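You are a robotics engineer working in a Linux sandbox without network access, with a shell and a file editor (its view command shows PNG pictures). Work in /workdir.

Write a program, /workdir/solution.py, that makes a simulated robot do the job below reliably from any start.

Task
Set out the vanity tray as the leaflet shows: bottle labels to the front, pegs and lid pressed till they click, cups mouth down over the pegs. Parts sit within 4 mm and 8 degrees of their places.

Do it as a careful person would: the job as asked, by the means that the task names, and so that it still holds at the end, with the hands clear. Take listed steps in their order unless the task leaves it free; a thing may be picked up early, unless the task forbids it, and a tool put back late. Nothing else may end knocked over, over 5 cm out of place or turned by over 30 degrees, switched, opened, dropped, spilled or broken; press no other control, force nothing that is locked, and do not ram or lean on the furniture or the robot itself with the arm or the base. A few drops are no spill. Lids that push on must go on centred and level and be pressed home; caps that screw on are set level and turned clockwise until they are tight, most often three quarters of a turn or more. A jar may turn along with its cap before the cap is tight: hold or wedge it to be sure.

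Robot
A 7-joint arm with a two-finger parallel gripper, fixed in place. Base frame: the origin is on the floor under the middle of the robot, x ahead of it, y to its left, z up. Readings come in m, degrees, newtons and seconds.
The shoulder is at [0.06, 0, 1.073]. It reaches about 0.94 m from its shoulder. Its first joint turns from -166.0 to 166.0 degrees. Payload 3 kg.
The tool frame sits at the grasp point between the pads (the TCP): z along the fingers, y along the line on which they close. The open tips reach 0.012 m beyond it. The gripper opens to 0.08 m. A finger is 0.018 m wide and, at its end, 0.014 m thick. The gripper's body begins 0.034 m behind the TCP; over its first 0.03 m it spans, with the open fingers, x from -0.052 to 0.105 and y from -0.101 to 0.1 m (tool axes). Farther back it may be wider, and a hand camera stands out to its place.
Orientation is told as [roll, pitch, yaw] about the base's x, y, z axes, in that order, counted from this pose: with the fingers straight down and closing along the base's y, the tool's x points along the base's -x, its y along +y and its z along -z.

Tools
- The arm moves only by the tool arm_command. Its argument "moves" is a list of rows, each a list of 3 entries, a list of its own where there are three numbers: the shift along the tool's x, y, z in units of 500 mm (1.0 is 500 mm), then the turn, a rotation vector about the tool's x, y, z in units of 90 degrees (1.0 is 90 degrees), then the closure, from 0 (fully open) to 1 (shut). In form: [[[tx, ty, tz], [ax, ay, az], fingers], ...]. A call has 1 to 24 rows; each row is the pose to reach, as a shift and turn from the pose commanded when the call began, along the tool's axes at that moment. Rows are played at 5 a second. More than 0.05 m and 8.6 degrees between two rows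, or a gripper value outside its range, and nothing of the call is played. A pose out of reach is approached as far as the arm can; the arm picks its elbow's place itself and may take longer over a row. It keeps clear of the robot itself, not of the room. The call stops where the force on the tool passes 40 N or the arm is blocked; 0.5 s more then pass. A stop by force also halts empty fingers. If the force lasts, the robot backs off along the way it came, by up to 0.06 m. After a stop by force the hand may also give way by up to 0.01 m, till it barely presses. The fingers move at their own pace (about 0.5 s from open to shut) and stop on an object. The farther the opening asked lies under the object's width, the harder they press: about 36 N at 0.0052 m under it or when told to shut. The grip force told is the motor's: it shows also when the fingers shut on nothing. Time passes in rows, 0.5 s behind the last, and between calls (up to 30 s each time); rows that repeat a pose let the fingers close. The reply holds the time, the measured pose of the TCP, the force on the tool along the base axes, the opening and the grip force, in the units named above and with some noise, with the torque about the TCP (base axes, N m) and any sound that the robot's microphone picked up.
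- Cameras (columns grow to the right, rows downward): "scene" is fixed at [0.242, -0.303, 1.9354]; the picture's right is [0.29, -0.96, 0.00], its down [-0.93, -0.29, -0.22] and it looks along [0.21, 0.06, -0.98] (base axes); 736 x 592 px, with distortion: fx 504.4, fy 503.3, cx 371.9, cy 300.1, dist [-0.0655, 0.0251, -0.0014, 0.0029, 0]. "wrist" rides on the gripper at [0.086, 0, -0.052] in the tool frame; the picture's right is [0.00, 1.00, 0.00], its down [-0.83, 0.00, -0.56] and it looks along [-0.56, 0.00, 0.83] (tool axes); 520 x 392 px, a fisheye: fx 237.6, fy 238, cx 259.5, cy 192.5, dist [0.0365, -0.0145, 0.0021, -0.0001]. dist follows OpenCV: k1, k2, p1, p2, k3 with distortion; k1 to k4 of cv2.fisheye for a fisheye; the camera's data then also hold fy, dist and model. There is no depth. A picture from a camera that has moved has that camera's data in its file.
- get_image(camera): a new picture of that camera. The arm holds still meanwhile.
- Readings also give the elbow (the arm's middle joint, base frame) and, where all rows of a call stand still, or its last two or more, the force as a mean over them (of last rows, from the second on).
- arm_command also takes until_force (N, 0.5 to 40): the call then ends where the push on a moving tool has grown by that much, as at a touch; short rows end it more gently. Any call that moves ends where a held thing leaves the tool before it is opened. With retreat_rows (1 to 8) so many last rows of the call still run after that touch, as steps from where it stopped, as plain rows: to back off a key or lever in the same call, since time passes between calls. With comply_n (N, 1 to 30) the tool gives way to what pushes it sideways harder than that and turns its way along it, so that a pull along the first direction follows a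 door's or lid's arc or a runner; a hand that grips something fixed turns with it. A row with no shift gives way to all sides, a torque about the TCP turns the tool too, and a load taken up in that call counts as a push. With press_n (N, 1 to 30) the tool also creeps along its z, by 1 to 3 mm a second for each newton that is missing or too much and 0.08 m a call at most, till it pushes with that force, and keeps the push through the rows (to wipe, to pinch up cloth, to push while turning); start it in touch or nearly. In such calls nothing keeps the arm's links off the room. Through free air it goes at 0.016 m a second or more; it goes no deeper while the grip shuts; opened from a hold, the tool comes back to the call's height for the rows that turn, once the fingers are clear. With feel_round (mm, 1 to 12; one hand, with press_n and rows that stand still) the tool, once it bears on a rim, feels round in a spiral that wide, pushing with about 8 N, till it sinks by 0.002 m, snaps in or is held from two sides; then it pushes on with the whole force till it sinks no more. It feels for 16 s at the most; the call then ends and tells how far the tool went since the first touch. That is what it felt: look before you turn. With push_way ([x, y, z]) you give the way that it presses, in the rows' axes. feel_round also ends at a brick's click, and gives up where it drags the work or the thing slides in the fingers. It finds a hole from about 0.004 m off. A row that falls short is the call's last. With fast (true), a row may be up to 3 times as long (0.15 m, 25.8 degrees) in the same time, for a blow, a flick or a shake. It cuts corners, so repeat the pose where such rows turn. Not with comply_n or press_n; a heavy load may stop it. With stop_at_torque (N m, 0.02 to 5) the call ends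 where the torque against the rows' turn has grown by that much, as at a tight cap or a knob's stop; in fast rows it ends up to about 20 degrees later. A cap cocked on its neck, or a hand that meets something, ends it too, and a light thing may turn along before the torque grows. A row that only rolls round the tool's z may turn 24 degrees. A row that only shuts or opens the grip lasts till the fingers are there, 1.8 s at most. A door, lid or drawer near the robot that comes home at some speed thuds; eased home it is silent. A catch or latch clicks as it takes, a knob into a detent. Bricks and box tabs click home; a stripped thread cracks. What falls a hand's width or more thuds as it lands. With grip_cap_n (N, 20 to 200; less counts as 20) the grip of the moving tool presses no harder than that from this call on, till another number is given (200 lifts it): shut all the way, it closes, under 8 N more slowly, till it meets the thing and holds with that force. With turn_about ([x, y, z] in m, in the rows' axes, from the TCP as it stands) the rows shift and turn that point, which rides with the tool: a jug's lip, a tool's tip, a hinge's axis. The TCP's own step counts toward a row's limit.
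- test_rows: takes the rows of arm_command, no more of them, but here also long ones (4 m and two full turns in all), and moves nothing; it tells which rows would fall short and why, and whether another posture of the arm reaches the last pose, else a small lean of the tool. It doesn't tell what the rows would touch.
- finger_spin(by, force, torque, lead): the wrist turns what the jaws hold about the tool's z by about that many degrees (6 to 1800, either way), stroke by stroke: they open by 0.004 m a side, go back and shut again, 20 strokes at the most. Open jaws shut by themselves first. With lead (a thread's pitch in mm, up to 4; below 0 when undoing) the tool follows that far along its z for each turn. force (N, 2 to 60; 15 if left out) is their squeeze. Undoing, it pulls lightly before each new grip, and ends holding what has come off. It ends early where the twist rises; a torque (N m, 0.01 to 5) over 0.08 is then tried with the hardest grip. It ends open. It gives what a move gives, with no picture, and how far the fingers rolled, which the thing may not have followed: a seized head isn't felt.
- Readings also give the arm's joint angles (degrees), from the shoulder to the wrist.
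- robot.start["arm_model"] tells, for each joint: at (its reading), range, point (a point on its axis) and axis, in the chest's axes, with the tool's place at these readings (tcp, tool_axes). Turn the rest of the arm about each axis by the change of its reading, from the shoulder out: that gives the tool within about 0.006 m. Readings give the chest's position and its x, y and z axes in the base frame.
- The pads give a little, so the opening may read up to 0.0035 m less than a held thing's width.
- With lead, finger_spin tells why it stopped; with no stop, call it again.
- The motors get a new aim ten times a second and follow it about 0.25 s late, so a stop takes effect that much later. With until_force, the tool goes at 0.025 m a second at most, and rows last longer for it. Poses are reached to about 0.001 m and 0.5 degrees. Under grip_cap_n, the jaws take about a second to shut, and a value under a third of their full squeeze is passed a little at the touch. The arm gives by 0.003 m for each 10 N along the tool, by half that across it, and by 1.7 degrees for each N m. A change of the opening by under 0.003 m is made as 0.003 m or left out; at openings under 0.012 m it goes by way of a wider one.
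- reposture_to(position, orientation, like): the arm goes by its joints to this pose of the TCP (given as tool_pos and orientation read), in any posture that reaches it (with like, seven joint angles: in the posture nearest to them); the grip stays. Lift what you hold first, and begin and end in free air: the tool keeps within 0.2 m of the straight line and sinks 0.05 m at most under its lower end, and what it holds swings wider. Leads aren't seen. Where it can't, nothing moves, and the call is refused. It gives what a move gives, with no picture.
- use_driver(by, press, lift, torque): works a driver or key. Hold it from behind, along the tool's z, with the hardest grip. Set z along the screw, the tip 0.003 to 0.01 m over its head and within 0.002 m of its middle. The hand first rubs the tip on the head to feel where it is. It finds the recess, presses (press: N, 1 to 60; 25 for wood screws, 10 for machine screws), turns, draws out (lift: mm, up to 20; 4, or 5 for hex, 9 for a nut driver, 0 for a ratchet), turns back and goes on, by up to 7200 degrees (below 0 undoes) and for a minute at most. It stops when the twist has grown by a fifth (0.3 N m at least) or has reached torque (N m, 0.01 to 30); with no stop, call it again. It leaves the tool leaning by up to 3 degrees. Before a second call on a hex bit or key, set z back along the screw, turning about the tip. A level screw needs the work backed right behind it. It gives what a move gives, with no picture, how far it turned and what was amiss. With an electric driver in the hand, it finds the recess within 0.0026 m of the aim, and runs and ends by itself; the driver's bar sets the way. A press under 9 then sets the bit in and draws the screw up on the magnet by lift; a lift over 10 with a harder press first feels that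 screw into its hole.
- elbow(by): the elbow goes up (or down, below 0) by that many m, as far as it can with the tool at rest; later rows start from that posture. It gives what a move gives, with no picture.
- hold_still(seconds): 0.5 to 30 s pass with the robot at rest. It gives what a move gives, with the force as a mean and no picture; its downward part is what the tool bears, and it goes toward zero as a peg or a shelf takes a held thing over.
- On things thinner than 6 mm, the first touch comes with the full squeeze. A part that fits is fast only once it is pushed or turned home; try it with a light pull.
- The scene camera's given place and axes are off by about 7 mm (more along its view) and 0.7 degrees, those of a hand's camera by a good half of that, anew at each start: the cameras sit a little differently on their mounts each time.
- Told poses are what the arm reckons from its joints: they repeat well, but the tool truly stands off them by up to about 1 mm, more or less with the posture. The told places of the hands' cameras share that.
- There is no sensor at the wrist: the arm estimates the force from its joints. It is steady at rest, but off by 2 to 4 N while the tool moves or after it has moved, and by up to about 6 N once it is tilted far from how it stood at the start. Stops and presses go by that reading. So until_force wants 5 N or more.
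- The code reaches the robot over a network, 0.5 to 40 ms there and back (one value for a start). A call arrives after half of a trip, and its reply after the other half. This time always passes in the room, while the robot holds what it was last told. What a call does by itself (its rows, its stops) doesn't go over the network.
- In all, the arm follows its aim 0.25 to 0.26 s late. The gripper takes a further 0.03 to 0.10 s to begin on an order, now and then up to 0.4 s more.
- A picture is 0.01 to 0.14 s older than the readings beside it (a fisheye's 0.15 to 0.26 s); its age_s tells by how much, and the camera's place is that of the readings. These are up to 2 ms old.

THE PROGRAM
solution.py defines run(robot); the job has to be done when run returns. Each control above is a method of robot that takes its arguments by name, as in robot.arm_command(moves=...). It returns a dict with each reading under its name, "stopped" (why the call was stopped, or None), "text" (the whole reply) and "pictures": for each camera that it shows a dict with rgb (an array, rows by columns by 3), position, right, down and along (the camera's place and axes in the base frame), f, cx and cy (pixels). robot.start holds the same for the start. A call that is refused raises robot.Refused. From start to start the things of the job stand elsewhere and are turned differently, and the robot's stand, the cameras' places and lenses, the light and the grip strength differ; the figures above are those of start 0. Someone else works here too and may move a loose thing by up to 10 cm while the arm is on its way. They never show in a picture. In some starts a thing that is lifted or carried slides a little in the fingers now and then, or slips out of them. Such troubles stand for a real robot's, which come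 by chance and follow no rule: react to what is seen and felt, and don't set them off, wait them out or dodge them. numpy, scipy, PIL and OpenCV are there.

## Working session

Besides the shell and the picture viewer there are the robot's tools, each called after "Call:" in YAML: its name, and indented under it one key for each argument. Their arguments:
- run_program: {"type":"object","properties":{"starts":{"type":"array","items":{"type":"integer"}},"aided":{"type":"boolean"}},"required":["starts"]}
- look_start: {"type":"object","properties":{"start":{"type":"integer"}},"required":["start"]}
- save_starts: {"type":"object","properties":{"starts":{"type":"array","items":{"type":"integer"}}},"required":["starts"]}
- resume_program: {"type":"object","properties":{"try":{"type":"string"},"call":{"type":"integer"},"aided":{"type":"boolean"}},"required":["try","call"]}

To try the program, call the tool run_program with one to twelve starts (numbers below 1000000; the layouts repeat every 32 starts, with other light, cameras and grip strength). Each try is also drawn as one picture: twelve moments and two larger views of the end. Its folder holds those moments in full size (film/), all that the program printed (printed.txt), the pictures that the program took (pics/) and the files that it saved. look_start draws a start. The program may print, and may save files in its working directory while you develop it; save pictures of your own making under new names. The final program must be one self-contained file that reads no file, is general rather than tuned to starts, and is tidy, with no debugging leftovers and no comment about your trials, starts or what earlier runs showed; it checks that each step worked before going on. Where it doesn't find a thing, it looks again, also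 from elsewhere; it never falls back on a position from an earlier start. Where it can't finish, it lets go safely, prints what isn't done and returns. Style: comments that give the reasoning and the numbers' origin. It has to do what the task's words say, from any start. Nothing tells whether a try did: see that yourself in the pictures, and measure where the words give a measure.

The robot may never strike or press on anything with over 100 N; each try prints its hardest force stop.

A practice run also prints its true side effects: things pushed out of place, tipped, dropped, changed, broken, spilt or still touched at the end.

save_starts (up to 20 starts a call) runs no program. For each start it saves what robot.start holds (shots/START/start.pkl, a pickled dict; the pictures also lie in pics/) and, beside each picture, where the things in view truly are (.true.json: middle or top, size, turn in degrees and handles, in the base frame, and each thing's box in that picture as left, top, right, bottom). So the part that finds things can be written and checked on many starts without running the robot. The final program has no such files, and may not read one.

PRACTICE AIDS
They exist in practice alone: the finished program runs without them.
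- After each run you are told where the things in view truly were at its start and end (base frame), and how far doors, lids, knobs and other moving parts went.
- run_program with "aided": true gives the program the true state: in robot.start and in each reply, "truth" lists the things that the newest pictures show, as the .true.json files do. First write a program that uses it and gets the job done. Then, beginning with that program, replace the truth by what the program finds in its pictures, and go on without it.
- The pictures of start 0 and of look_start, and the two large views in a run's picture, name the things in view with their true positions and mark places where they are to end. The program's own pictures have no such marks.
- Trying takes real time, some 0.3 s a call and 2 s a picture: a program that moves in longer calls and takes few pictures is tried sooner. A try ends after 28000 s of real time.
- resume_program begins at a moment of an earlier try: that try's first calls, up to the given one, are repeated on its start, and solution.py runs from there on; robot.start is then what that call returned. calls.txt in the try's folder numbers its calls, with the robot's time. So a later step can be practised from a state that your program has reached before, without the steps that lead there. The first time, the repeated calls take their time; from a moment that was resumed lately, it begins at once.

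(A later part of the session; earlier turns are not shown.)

View /workdir/tmp/o.png

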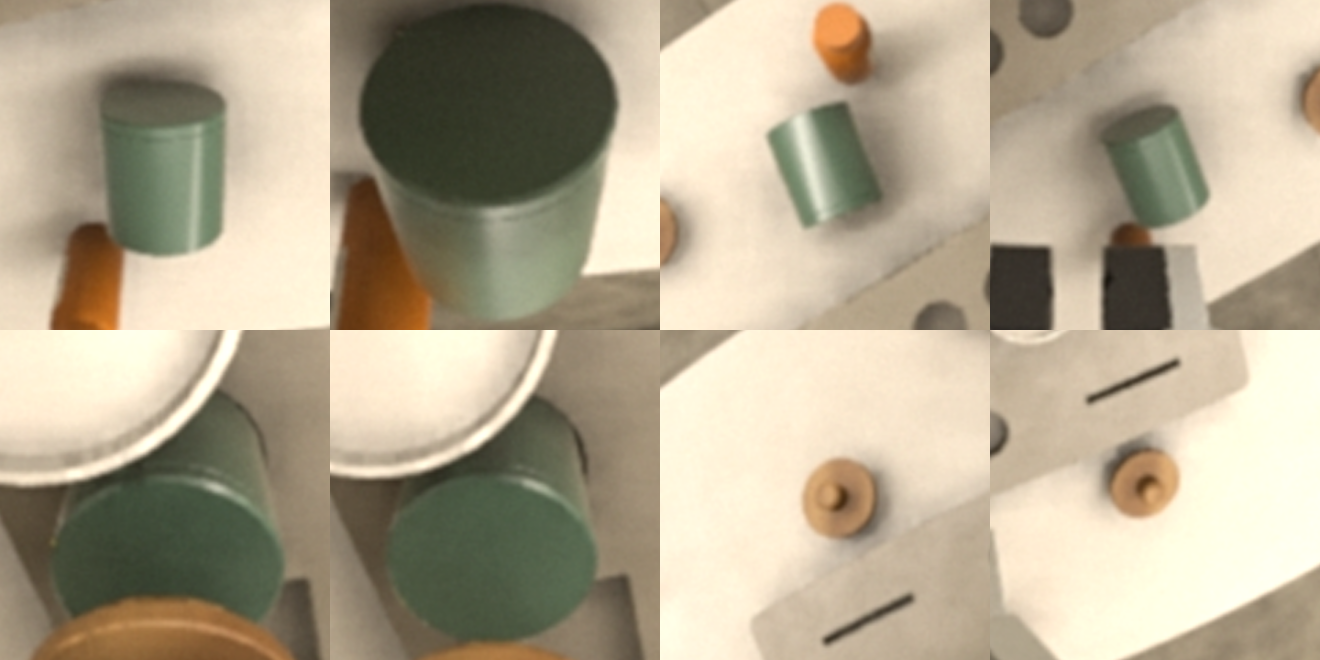

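```bash
cd /workdir; wc -l src/*.py; cat src/a_geom.py src/b_view.py src/c_parts.py
```

```text
   223 src/a_geom.py
   160 src/b_view.py
   267 src/c_parts.py
   420 src/d_find.py
   236 src/e_arm.py
   366 src/f_plan.py
   560 src/g_job.py
    11 src/z_run.py
  2243 total
from dataclasses import dataclass
from functools import cache, cached_property
from itertools import product

import cv2
import numpy as np
from scipy.ndimage import gaussian_filter1d, grey_closing
from scipy.spatial import ConvexHull, Delaunay
from scipy.spatial.transform import Rotation

MM = 1e-3
DEG = np.pi / 180
UP = np.array([0.0, 0.0, 1.0])


# ----------------------------------------------------------------------------------------------
# Poses, as 4 x 4 matrices
# ----------------------------------------------------------------------------------------------

def pose(position=(0, 0, 0), axes=None):
    T = np.eye(4)
    T[:3, 3] = position
    if axes is not None:
        T[:3, :3] = axes
    return T


def rotation(vector):
    return cv2.Rodrigues(np.asarray(vector, float))[0]


def upright(x, y, z, yaw=0.0):
    return pose((x, y, z), rotation((0, 0, yaw)))


def inverse(T):
    return np.linalg.inv(T)


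def transform(T, points):
    return np.asarray(points) @ T[:3, :3].T + T[:3, 3]


def shifted(T, shift):
    return pose(T[:3, 3] + shift, T[:3, :3])


def stepped(step):
    """The pose that a shift and a rotation vector (six numbers) lead to."""
    return pose(step[:3], rotation(step[3:6]))


def nudged(T, step):
    """T after a small shift and turn in the base's axes, about its own origin."""
    return pose(T[:3, 3] + step[:3], rotation(step[3:6]) @ T[:3, :3])


def between(A, B, share):
    """The pose so far along the straight way from A to B."""
    turn = Rotation.from_matrix(A[:3, :3].T @ B[:3, :3]).as_rotvec()
    return pose(A[:3, 3] + share * (B[:3, 3] - A[:3, 3]), A[:3, :3] @ rotation(share * turn))


def yaw_of(T):
    return np.arctan2(T[1, 0] - T[0, 1], T[0, 0] + T[1, 1])


def lean_of(T):
    return np.arccos(np.clip(T[2, 2], -1, 1))


def lying(T):
    return lean_of(T) > 45 * DEG


def wrap(angle, period=2 * np.pi):
    return (angle + period / 2) % period - period / 2


def unit(vectors):
    return vectors / (np.linalg.norm(vectors, axis=-1, keepdims=True) + 1e-12)


def gap(A, B):
    """Distance and angle between two poses."""
    turn = Rotation.from_matrix(A[:3, :3].T @ B[:3, :3])
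    return np.linalg.norm(A[:3, 3] - B[:3, 3]), turn.magnitude()


# ----------------------------------------------------------------------------------------------
# Shapes: convex solids (what hides and what collides) and edges (what a picture shows)
# ----------------------------------------------------------------------------------------------

def circle(radius, z, x=0.0, y=0.0, sides=32):
    angle = np.arange(sides) * 2 * np.pi / sides
    return np.stack([x + radius * np.cos(angle), y + radius * np.sin(angle), np.full(sides, z)], 1)


def rectangle(length, width, z, x=0.0, y=0.0):
    signs = np.array([[-1, -1, 0], [1, -1, 0], [1, 1, 0], [-1, 1, 0]])
    return signs * [length / 2, width / 2, 0] + [x, y, z]


class Shape:
    """A thing's form. It is built in millimetres and kept in metres, with z up from its foot."""

    def __init__(self):
        self.solids = []                # (corners, face planes) of each convex piece ...
        self.pockets = []               # ... and of each one that is cut out of them
        self.points = np.zeros((0, 3))  # samples on its fixed edges ...
        self.tangents = np.zeros((0, 3))
        self.hollow = np.zeros(0, bool)  # ... and whether they rim a hollow, which looks darker
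        self.cones = []                 # round walls, whose outline depends on the viewpoint

    def solid(self, *rings, cut=False):
        corners = np.vstack(rings) * MM
        planes = np.unique(ConvexHull(corners).equations.round(6), axis=0)
        (self.pockets if cut else self.solids).append((corners, planes))
        return self

    def _edge(self, points, tangents, hollow):
        self.points = np.vstack([self.points, points * MM])
        self.tangents = np.vstack([self.tangents, unit(tangents)])
        self.hollow = np.append(self.hollow, np.full(len(points), hollow))
        return self

    def line(self, a, b, hollow=False, spare=2.5, spacing=3.0):
        """A straight edge. Its ends are spared, since corners are rounded and blurred."""
        a, b = np.array(a, float), np.array(b, float)
        length = np.linalg.norm(b - a)
        if length <= 2 * spare:
            return self
        along = np.linspace(spare, length - spare, int(np.clip(length / spacing, 2, 30)))
        return self._edge(a + np.outer(along / length, b - a), np.tile(b - a, (len(along), 1)), hollow)

    def outline(self, corners, **style):
        for a, b in zip(corners, np.roll(corners, -1, 0)):
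            self.line(a, b, **style)
        return self

    def ring(self, radius, z, x=0.0, y=0.0, hollow=False):
        points = circle(radius, z, x, y, int(np.clip(2.2 * radius, 16, 56)))
        return self._edge(points, np.cross(UP, points - [x, y, z]), hollow)

    def box(self, length, width, height, foot=0.0, spare=2.5):
        low, high = rectangle(length, width, foot), rectangle(length, width, height)
        for a, b in zip(low, high):
            self.line(a, b, spare=spare)
        return self.solid(low, high).outline(low, spare=spare).outline(high, spare=spare)

    def lathe(self, profile, rings=()):
        """A turned body through the given (radius, height) pairs; rings are its visible creases."""
        for (r0, z0), (r1, z1) in zip(profile, profile[1:]):
            if z1 > z0:
                self.solid(circle(r0, z0, sides=20), circle(r1, z1, sides=20))
                if z1 - z0 > 6:
                    self.cones.append(np.array([r0, z0, r1, z1]) * MM)
        for radius, z in rings:
            self.ring(radius, z)
        return self

    def edges(self, eye):
        """Edge samples (points, tangents, hollow) as seen from eye, all in the shape's own frame."""
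        points, tangents = [self.points], [self.tangents]
        bearing, reach = np.arctan2(eye[1], eye[0]), np.hypot(eye[0], eye[1])
        for r0, z0, r1, z1 in self.cones:
            # Sight lines graze a cone where cos(angle) = its radius at eye level / the eye's reach.
            level = r0 + (r1 - r0) * (eye[2] - z0) / (z1 - z0)
            if abs(level) < 0.95 * reach:
                share = np.linspace(0.08, 0.92, int(np.clip((z1 - z0) / (3 * MM), 3, 24)))[:, None]
                for angle in bearing + np.arccos(level / reach) * np.array([-1, 1]):
                    out = np.array([np.cos(angle), np.sin(angle), 0])
                    a, b = r0 * out + z0 * UP, r1 * out + z1 * UP
                    points.append(a + share * (b - a))
                    tangents.append(np.tile(unit(b - a), (len(share), 1)))
        points = np.vstack(points)
        return points, np.vstack(tangents), np.pad(self.hollow, (0, len(points) - len(self.hollow)))

    def entry(self, starts, ends, grow):
        """The share of each segment at which it enters the shape, grown by so much (else inf)."""
        starts = np.broadcast_to(starts, ends.shape)
        span = ends - starts
        way = unit(span)

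        def crossings(pieces, grow):
            for corners, planes in pieces:
                middle = corners.mean(0)
                size = np.linalg.norm(corners - middle, axis=1).max() + abs(grow)
                to_middle = middle - starts
                passing = (to_middle ** 2).sum(1) - (to_middle * way).sum(1) ** 2
                near = np.flatnonzero(passing < size ** 2)
                if len(near):
                    rate = span[near] @ planes[:, :3].T
                    room = grow - planes[:, 3] - starts[near] @ planes[:, :3].T
                    cut = room / np.where(rate == 0, 1e-12, rate)
                    enter = np.maximum(np.where(rate < 0, cut, 0).max(1), 0)
                    yield near, enter, np.minimum(np.where(rate >= 0, cut, 1).min(1), 1)

        first = np.full(len(ends), np.inf)
        for near, enter, leave in crossings(self.solids, grow):
            first[near] = np.minimum(first[near], np.where(enter < leave, enter, np.inf))
        for near, enter, leave in crossings(self.pockets, -grow):
            within = (enter <= first[near]) & (first[near] < leave)
            first[near[within]] = np.where(leave < 1, leave, np.inf)[within]
        return first

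    def hides(self, eye, points, grow):
        return np.isfinite(self.entry(eye, points, grow))

    def corners(self):
        return np.vstack([corners for corners, _ in self.solids])

    @cache
    def skin(self, spacing):
        """Points all over the surface, about so far apart."""
        points = []
        for corners, _ in self.solids:
            for a, b, c in corners[ConvexHull(corners).simplices]:
                n = int(max(np.linalg.norm([a - b, b - c, c - a], axis=1)) / spacing) + 1
                i, j = np.array([(i, j) for i in range(n + 1) for j in range(n + 1 - i)]).T / n
                points.append(a + np.outer(i, b - a) + np.outer(j, c - a))
        points = np.vstack([self.corners()] + points)
        return points[np.unique(np.round(points / spacing), axis=0, return_index=True)[1]]


# ----------------------------------------------------------------------------------------------
# Pictures, and fitting shapes to their edges
# ----------------------------------------------------------------------------------------------

class View:
    """One picture of the hand's camera, with the poses that the tool and the camera had."""

    def __init__(self, picture, tool, mount, opening):
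        self.rgb = picture["rgb"].astype(np.float32)
        self.smooth = cv2.GaussianBlur(self.rgb, (0, 0), 0.6)
        self.tool, self.camera = tool, tool @ mount
        self.own = [(PALM, tool), (finger_shape(opening), tool)]    # what of the hand is in the way
        self.focal = np.array([picture["f"], picture.get("fy", picture["f"])])
        self.centre = np.array([picture["cx"], picture["cy"]])
        self.lens = picture["dist"]
        # The brightest fifth of any picture of the work is the white counter.
        some = self.smooth[::4, ::4].reshape(-1, 3)
        self.white = np.median(some[some.sum(1) >= np.percentile(some.sum(1), 80)], 0)

    @property
    def eye(self):
        return self.camera[:3, 3]

    def pixels(self, local):
        """Pixels of points given in the camera's frame, and whether they are in the picture."""
        x, y, z = local[..., 0], local[..., 1], local[..., 2]
        off_axis = np.sqrt(x * x + y * y) + 1e-9
        angle = np.arctan2(off_axis, z)
        k, a2 = self.lens, angle * angle
        scale = angle * (1 + a2 * (k[0] + a2 * (k[1] + a2 * (k[2] + a2 * k[3])))) / off_axis
        u, v = x * scale * self.focal[0] + self.centre[0], y * scale * self.focal[1] + self.centre[1]
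        rows, columns = self.rgb.shape[:2]
        # The fisheye's picture is a disc that goes black a little beyond 59 degrees.
        inside = (u > 3) & (v > 3) & (u < columns - 4) & (v < rows - 4) & (angle < 59 * DEG)
        return np.stack([u, v], -1), inside

    def project(self, points):
        return self.pixels(transform(inverse(self.camera), points))

    def sample(self, pixels, image=None, method=cv2.INTER_LINEAR):
        image = self.smooth if image is None else image
        if pixels.size == 0:
            return np.zeros(pixels.shape[:-1] + image.shape[2:], np.float32)
        grid = pixels.reshape(len(pixels), -1, 2).astype(np.float32)
        values = cv2.remap(image, grid, None, method, borderMode=cv2.BORDER_REPLICATE)
        return values.reshape(pixels.shape[:-1] + image.shape[2:])

    def tint(self, rgb):
        """Redness, blueness and log(brightness), all against the counter: free of cast and light."""
        level = (np.maximum(rgb, 0) + 6) / (self.white + 6)     # 6 damps the grain in the dark
        top = level.max(-1, keepdims=True)
        return np.concatenate([(level[..., ::2] - level[..., 1:2]) / top, np.log(top)], -1)

    def clear(self, points, others=()):
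        """Which points are in the picture with neither the robot nor the other things before them."""
        seen = self.project(points)[1]
        for shape, T, grow in [(s, T, 2 * MM) for s, T in self.own] + [(s, T, MM) for s, T in others]:
            back, index = inverse(T), np.flatnonzero(seen)
            seen[index] = ~shape.hides(transform(back, self.eye), transform(back, points[index]), grow)
        return seen

    def visible_edges(self, shape, T, others=()):
        """The shape's edge samples that show: own points, pixels, normals in the picture, hollow."""
        eye = transform(inverse(T), self.eye)
        points, tangents, hollow = shape.edges(eye)
        keep = ~shape.hides(eye, points, -0.4 * MM)
        keep[keep] = self.clear(transform(T, points[keep]), others)
        points, tangents, hollow = points[keep], tangents[keep], hollow[keep]
        pixels = self.project(transform(T, points))[0]
        along = unit(self.project(transform(T, points + 0.5 * MM * tangents))[0] - pixels)
        # Rims run anticlockwise seen from above, so this normal points out of the hollow.
        return points, pixels, along[:, ::-1] * [-1, 1], hollow

    def steps(self, pixels, normals, hollow, reach):
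        """Seeks a step in colour within reach of each pixel, along its normal: (offset, strength).

        Strength runs from 0 (no more than grain) to 1 (a clear edge)."""
        across = np.arange(-reach - 1, reach + 1.01, 0.5)
        along = normals[:, ::-1] * [1, -1]
        grid = (pixels[:, None, None] + across[:, None, None] * normals[:, None, None]
                + np.array([-1.5, 0, 1.5])[:, None] * along[:, None, None])
        profile = self.sample(grid, method=cv2.INTER_CUBIC).mean(2)
        slope = profile[:, 2:] - profile[:, :-2]
        size = np.where(hollow[:, None], slope.mean(2), np.sqrt((slope ** 2).mean(2)))
        before, middle, after = size[:, :-2], size[:, 1:-1], size[:, 2:]
        places = across[2:-2]
        merit = np.sqrt(np.maximum(middle, 0)) * np.exp(-0.5 * (places / reach) ** 2)
        merit *= (middle >= before) & (middle > after)
        best = (np.arange(len(pixels)), merit.argmax(1))
        bend = np.minimum(before[best] - 2 * middle[best] + after[best], -1e-6)
        offset = places[best[1]] + np.clip(0.25 * (before[best] - after[best]) / bend, -0.25, 0.25)
        # The grain makes slopes of up to about 1.5 grey levels a pixel.
        strength = np.clip((middle[best] - 1.5) / 4, 0, 1) * (merit[best] > 0)
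        return offset, strength

    def confirms(self, shape, T, others=()):
        """How many of the shape's edge samples lie on edges in the picture."""
        _, pixels, normals, hollow = self.visible_edges(shape, T, others)
        offset, strength = self.steps(pixels, normals, hollow, 2)
        return strength[np.abs(offset) < 1].sum()
< truncated lines 336-377 >
...(len(free))
            change = -np.linalg.solve(normal, jacobian.T @ (weight * miss) + step[free] / sigma[free])
        step[free] += change * sigma[free]
    spread = np.zeros(len(sigma))
    spread[free] = np.sqrt(np.diag(np.linalg.inv(normal))) * sigma[free]
    agree = strength * (np.abs(miss + jacobian @ change) < 0.8)
    return Fit(step, spread, agree.sum() / max(len(agree), 1), len(agree))


def fit_pose(shape, T, views, sigma, reaches, others=()):
    """Refines the pose of a shape at rest; sigma is for shifts and turns in the base's axes."""
    def placing(step):
        moved = nudged(T, step)
        return [(view, view.camera, moved) for view in views]

    fit = fit_edges(shape, placing, sigma, reaches, others)
    return nudged(T, fit.step), fit


# ----------------------------------------------------------------------------------------------
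# The set. Sizes (mm) and colours were measured on the parts; fronts are towards their own -y.
# ----------------------------------------------------------------------------------------------

COUNTER = 0.74          # the counter's nominal height; the calibration measures it anew
TRAY_TOP, TRAY_FLOOR = 20, 10
CADDY_TOP, CELL_FLOOR = 62, 5
DISH_TOP, DISH_FLOOR = 22, 14
PEG_X = (93.8, 174.4)
BOTTLE_X = (-84.1, -39.1, 5.9, 50.9)
BACK_ROW, FRONT_ROW, SLOT = 40.1, -49.7, (144.1, -54.6)
# The caddy's cells: x, y, length, width.
CELLS = {"yellow carton": (-23.2, -13.4, 42.5, 19), "pink carton": (23.2, -13.4, 42.5, 19),
         "teal kit": (-31.3, 12.6, 28.4, 19.6), "comb": (0, 12.6, 28.4, 15.7),
         "orange kit": (31.3, 12.6, 28.4, 19.6)}


def tray_shape():
    shape = Shape().solid(rectangle(440, 180, 0), rectangle(440, 180, TRAY_TOP))
    shape.outline(rectangle(438, 179, TRAY_TOP - 0.7), spare=12, spacing=12)
    rounds = [(30, -174, BACK_ROW), (25, 22.9, BACK_ROW)] + [(38.6, x, BACK_ROW) for x in PEG_X]
    levels = (TRAY_FLOOR, TRAY_TOP + 5)
    for radius, x, y in rounds + [(15, x, FRONT_ROW) for x in BOTTLE_X]:
        shape.ring(radius, TRAY_TOP, x, y, hollow=True)
        shape.solid(*(circle(radius, z, x, y, sides=12) for z in levels), cut=True)
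    for length, width, x, y in [(102.2, 60.2, -74, BACK_ROW), (84.2, 58.2, -164, FRONT_ROW),
                                (62, 4.7, *SLOT)]:
        shape.outline(rectangle(length, width, TRAY_TOP, x, y), hollow=True, spacing=4)
        shape.solid(*(rectangle(length, width, z, x, y) for z in levels), cut=True)
    return shape


def caddy_shape():
    foot, top = rectangle(99.6, 57.6, 0), rectangle(99.6, 57.6, CADDY_TOP)
    shape = Shape().solid(foot, top).outline(foot, spare=5).outline(top, spare=5)
    for x, y, length, width in CELLS.values():
        shape.outline(rectangle(length, width, CADDY_TOP, x, y), hollow=True)
    return shape


def rack_shape():
    shape = Shape().box(309, 49, 35, spare=5)
    for x in (-45, 12):                             # two cells that stay empty
        shape.outline(rectangle(41.5, 17.5, 35, x), hollow=True)
    return shape


def on_leaflet(*places):
    """Points of the sheet, which leans back by 30 degrees, from their x and their way up it."""
    return np.array([(x, up * np.cos(60 * DEG), 6.6 + up * np.sin(60 * DEG)) for x, up in places])


def leaflet_shape():
    face = on_leaflet((-210, 0), (210, 0), (210, 300), (-210, 300))
    return Shape().solid(face, rectangle(420, 170, 0, y=83)).outline(face, spacing=12)


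def dispenser_shape():
    shape = Shape().lathe([(28.8, 0), (28.8, 115), (25, 127), (16, 138), (16, 152.5), (4, 152.5),
                           (4, 179), (11.7, 179), (11.7, 189.5)],
                          [(28.8, 1), (16, 152.5), (11.7, 179), (11.7, 189.5)])
    shape.solid(rectangle(7.6, 27, 184, y=-23.5), rectangle(1, 27, 187.5, y=-23.5))     # the spout
    for x in (-3.8, 3.8):
        shape.line((x, -11, 184), (x, -37, 184), spacing=1.5)
    return shape


def sign_shape():
    shape = Shape().box(60, 3, 80)
    for x in (-30, 30):     # seen edge on, as it is in the hand, only its ends tell where it is
        for z in (0, 80):
            shape.line((x, -1.5, z), (x, 1.5, z), spare=0.9, spacing=0.7)
    return shape


def dish_shape():
    shape = Shape().solid(rectangle(82, 56, 0), rectangle(82, 56, DISH_FLOOR))
    for length, width, x, y in [(9, 56, -36.5, 0), (9, 56, 36.5, 0), (82, 9, 0, -23.5), (82, 9, 0, 23.5)]:
        shape.solid(rectangle(length, width, DISH_FLOOR, x, y), rectangle(length, width, DISH_TOP, x, y))
    for length, width, z in [(82, 56, 0), (81.5, 55.5, 21.5), (65, 39, 21)]:
        shape.outline(rectangle(length, width, z), spare=6)
    return shape


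@dataclass
class Hold:
    """A way to take a part from above. At yaw 0 the fingers close along its y, the camera at -x."""
    width: float            # of the part between the pads
    tips: float             # how low the finger tips go on it
    yaws: tuple = tuple(range(0, 360, 15))
    x: float = 0
    slack: float = 0        # how far the hand may also be off that place, along the pads
    spare: float = 6        # between each open pad and the part
    cost: float = 0
    final: bool = True      # fit for seating the part, not only for setting it aside
    tilts: tuple = (0, 8, -8, 16, -16, 24, -24, 32, -32, 40, -40, 48, -48, 56, -56)


ACROSS, LENGTHWISE = (0, 180), (90, 270)
ON_SIDE, ON_A_FACE = ((90, 0),), ((90, 90), (90, 0))


@dataclass(eq=False)
class Kind:
    """What all parts of one sort share."""
    shape: Shape
    period: float           # the turn (degrees) after which its form is the same; 0 if it is round
    core: list              # inner points at which its colour shows from above
    holds: list = ()
    wobble: float = 0       # the planner's cost of standing it on the bare counter
    squeeze: float = 200    # the most that the fingers may press it with (N); 200 is no limit
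    dent: float = 0         # if even 20 N would crush it: how far the fingers may press it in
    alike: tuple = (0,)     # the turns (degrees) after which it looks nearly the same from afar
    lies: tuple = ()        # how it can lie once it has fallen over: tipped and spun by so many degrees
    waists: tuple = ()      # the places (mm) along its axis where it can be gripped then ...
    flanks: tuple = ()      # ... and where its colour shows, if a label is at those

    def middle(self, T):
        return transform(T, self.shape.corners()[:, 2].max() / 2 * UP)

    def colour_points(self, T):
        """Where its colour shows when it is at T."""
        points = np.outer(self.flanks or self.waists, UP) if lying(T) and self.waists else self.core
        return transform(T, np.reshape(points, (-1, 3)) * MM)

    def resting(self, tip=0, spin=0, level=0):
        """Its pose over the origin: spun about its axis, tipped towards x, and borne at this level (mm)."""
        T = pose(axes=rotation((0, tip * DEG, 0)) @ rotation(spin * DEG * UP))
        corners = transform(T, self.shape.corners())
        low, high = corners.min(0), corners.max(0)
        return shifted(T, (-(low[0] + high[0]) / 2, 0, level * MM - low[2]))


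def along_x(z, *places):
    return [(x, 0, z) for x in places]


def round_z(radius, z):
    return circle(radius, z, sides=4).tolist()


def turned(profile, rings):
    return Shape().lathe(profile, rings)


TRAY = Kind(tray_shape(), 360, [])
LEAFLET = Kind(leaflet_shape(), 360,        # its colour is that of its darkest pictures
               on_leaflet((100, 36), (145, 36), (190, 36), (-15, 29), (55, 20), (-160, 136)))
RACK = Kind(rack_shape(), 360, along_x(34, -148, -74, -16, 148))
BLOCK = Kind(Shape().box(99.5, 39.5, 20), 180, along_x(20, -42, 0, 42))
PEG = Kind(turned([(4.8, 0), (4.8, 6), (7.8, 6), (7.8, 58.6), (5, 61.8)],
                  [(7.6, 6.2), (7.8, 58.6), (5, 61.8)]), 0,
           along_x(52, -3, 3) + along_x(36, -3, 3), [Hold(16, 42, slack=6)], wobble=4,
           lies=ON_SIDE, waists=(53, 46, 30))
CUP = Kind(turned([(36, 0), (36, 4), (34.3, 4), (26.3, 85.3)], [(26.3, 85.3), (33.6, 12.5)]), 0,
           round_z(14, 84), [Hold(59, 52, slack=5)], dent=4, lies=((96.8, 0),), waists=(62, 50))
JAR = Kind(turned([(24, 0), (24, 55)], [(24, 0), (23.9, 55)]), 0, round_z(22, 54),
           [Hold(48, 37, slack=6), Hold(48, 44, cost=0.5)], lies=ON_SIDE, waists=(46, 30))
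LID = Kind(turned([(16.8, 0), (17, 9), (23.5, 9), (23.5, 12.6), (7.9, 12.6), (7.9, 26.2), (5.9, 28.2)],
                  [(16.8, 0.2), (23.5, 9.1), (23.4, 12.9), (7.9, 26.2), (5.9, 28.2)]), 0,
           round_z(15, 11), [Hold(16, 14.8)], lies=((139, 0),), waists=(10.8,))
CADDY = Kind(caddy_shape(), 360, along_x(CADDY_TOP - 1, -47, -15, 15, 47),
             [Hold(58, 44, ACROSS, slack=20), Hold(58, 52, ACROSS, slack=20, cost=1),
              Hold(58, 44, ACROSS, slack=42, cost=2, final=False)], alike=(0, 180))
CARTON = Kind(Shape().box(39.8, 16, 100, foot=1.5), 180, along_x(100, -12, 0, 12),
              [Hold(16, 80, ACROSS, slack=12), Hold(40, 80, LENGTHWISE, cost=1),
               Hold(16, 90, ACROSS, slack=18, cost=2, final=False), Hold(40, 90, LENGTHWISE, slack=6, cost=2, final=False)],
              squeeze=20, lies=ON_A_FACE, waists=(88, 70, 55, 40))
KIT = Kind(Shape().box(26, 17, 190, foot=1.5), 180, along_x(190, -6, 6), [Hold(17, 168, ACROSS)], wobble=4, squeeze=20,
           lies=ON_A_FACE, waists=(176, 150, 105, 80, 50))
COMB = Kind(Shape().box(26, 13, 150, foot=1.5), 180, along_x(120, -6, 6), [Hold(13, 131, ACROSS)], wobble=4, squeeze=20,
            lies=ON_A_FACE, waists=(137, 110, 75, 45))
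DISPENSER = Kind(dispenser_shape(), 360, round_z(8, 152) + round_z(5, 188),
                 [Hold(23.4, 174, LENGTHWISE), Hold(23.4, 174, (70, 110, 250, 290), cost=0.5)],
                 alike=tuple(range(0, 360, 4)), lies=ON_SIDE, waists=(104, 85), flanks=(7, 116, 130, 146))
DISH = Kind(dish_shape(), 180, along_x(22, -37, -15, 15, 37),
            [Hold(9, 17, LENGTHWISE, x, slack=7, tilts=(0, 8, -8, 16, -16)) for x in (-36.5, 36.5)] + [Hold(56, 8, ACROSS, slack=22)])
SOAP = Kind(Shape().box(52.3, 30.5, 19.5, foot=1.2, spare=5), 180, along_x(20, -16, 0, 16),
            [Hold(54, 9.5, LENGTHWISE, slack=7), Hold(34, 9.5, ACROSS, slack=15),
             Hold(34, 12.5, ACROSS, slack=15, cost=3)])
# A bottle is seated with the camera before its label, so that the label's way can be measured.
BOTTLE = Kind(turned([(14, 0), (14, 63), (10.4, 67), (10.4, 83.5)], [(13.9, 1.5), (10, 83.5)]), 0, round_z(3, 82),
              [Hold(20, 68, (90,), spare=4), Hold(20, 68, (75, 105), spare=4, cost=0.5),
               Hold(20, 68, (60, 120), spare=4, cost=2), Hold(20, 68, final=False)],
              lies=ON_SIDE, waists=(76, 54), flanks=(76, 70, 12))
SIGN = Kind(sign_shape(), 180, along_x(74, -18, 0, 18), [Hold(3, 62, ACROSS)], wobble=np.inf,
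            lies=((90, 90),), waists=(72, 56, 20))


@dataclass(eq=False)
class Thing:
    name: str
    kind: Kind
    colour: tuple = None    # as View.tint gives it
    home: tuple = None      # a part that comes in a holder: the holder's name, and x and z in it
    seat: tuple = None      # what it goes into: that thing's name, and x, y and z of its foot there
    depth: float = 10       # how far its foot goes under the rim of its seat
    turns: tuple = (0,)     # the ways (degrees) that it may face in its seat
    clicks: bool = False    # whether it has to be pressed home ...
    clicked: bool = False   # ... and whether that has been heard
    covers: str = None      # what must be in place under it
    lines: list = ()        # a bottle: the height (mm) and half width (degrees) of each line of print
    pose: np.ndarray = None
    host: "Thing" = None    # what it stands in now
    seated: bool = False
    failed: tuple = ()      # the grips that led to trouble
    label: np.ndarray = 0   # a bottle: the misfit of each turn of its label, from all pictures so far


@dataclass
class Place:
    """Where a part can stand: in the frame of the thing that holds it, or else on the counter."""
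    local: np.ndarray
    host: Thing = None
    depth: float = 0        # how far (m) its foot goes under the host's rim

    @property
    def pose(self):
        return self.local if self.host is None else self.host.pose @ self.local

    def snug(self, kind):
        """Whether a part of this kind has so little play here that it may land on the rim."""
        return self.host is not None and kind not in (CUP, SOAP)


WHITE = (0, -0.02, 0)


def make_things():
    """The furniture, and then the parts in the leaflet's order."""
    any_way, either = tuple(range(0, 360, 15)), (0, 180)

    def on_tray(x, y, z=TRAY_FLOOR):
        return "tray", x, y, z

    def in_caddy(name, kind, colour, home=None):
        return Thing(name, kind, colour, home and ("rack", home, 5),
                     ("caddy", *CELLS[name][:2], CELL_FLOOR), CADDY_TOP - CELL_FLOOR, either)

    sides = list(zip(("left", "right"), (-25, 25), PEG_X))
    bottles = [("shampoo", (0.35, -0.33, -0.1), [(37.7, 52)]), ("conditioner", WHITE, [(37.5, 50)]),
               ("shower gel", (-0.36, -0.32, -0.4), [(40, 45), (34.5, 21)]),
               ("body lotion", (-0.21, 0.32, -0.2), [(39.7, 28), (34.5, 37)])]
    return {thing.name: thing for thing in [
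        Thing("tray", TRAY), Thing("leaflet", LEAFLET, (0.03, -0.06, -0.9)),
        Thing("rack", RACK, (0.2, -0.24, -0.3)), Thing("peg block", BLOCK, (0.19, -0.2, -0.42)),
        *[Thing(f"{side} peg", PEG, (0.2, -0.5, -0.45), ("peg block", home, 14),
                on_tray(x, BACK_ROW, 4), 6, any_way, clicks=True) for side, home, x in sides],
        *[Thing(f"{side} cup", CUP, WHITE, seat=on_tray(x, BACK_ROW), turns=any_way, covers=f"{side} peg")
          for side, _, x in sides],
        Thing("jar", JAR, (-0.1, -0.06, -0.6), seat=on_tray(22.9, BACK_ROW), turns=any_way),
        Thing("lid", LID, (0.2, -0.21, -0.36), None, ("jar", 0, 0, 47.5), 7.5, any_way, clicks=True),
        Thing("caddy", CADDY, (0.01, -0.01, -1.5), seat=on_tray(-74, BACK_ROW)),
        in_caddy("yellow carton", CARTON, (0.08, -0.56, -0.15)),
        in_caddy("pink carton", CARTON, (0.25, 0.05, -0.12)),
        # With both kits beside it, in the rack or in the caddy, the hand can't get down to the comb.
        in_caddy("orange kit", KIT, (0.37, -0.3, -0.12), home=51),
        in_caddy("comb", COMB, (-0.05, -0.04, -0.7), home=85),
        in_caddy("teal kit", KIT, (-0.5, 0.12, -0.3), home=125),
        Thing("dispenser", DISPENSER, (0.03, -0.07, -1.8), seat=on_tray(-174, BACK_ROW)),
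        Thing("dish", DISH, WHITE, seat=on_tray(-164, FRONT_ROW), turns=either),
        Thing("soap", SOAP, (0.12, 0.26, -0.2), None, ("dish", 0, 0, DISH_FLOOR), DISH_TOP - DISH_FLOOR, either),
        *[Thing(name, BOTTLE, colour, seat=on_tray(x, FRONT_ROW), lines=[(49.7, 37), *title, (27, 25)])
          for (name, colour, title), x in zip(bottles, BOTTLE_X)],
        Thing("sign", SIGN, (0.04, -0.07, -0.2), ("rack", -112, 5), on_tray(*SLOT))]}
```

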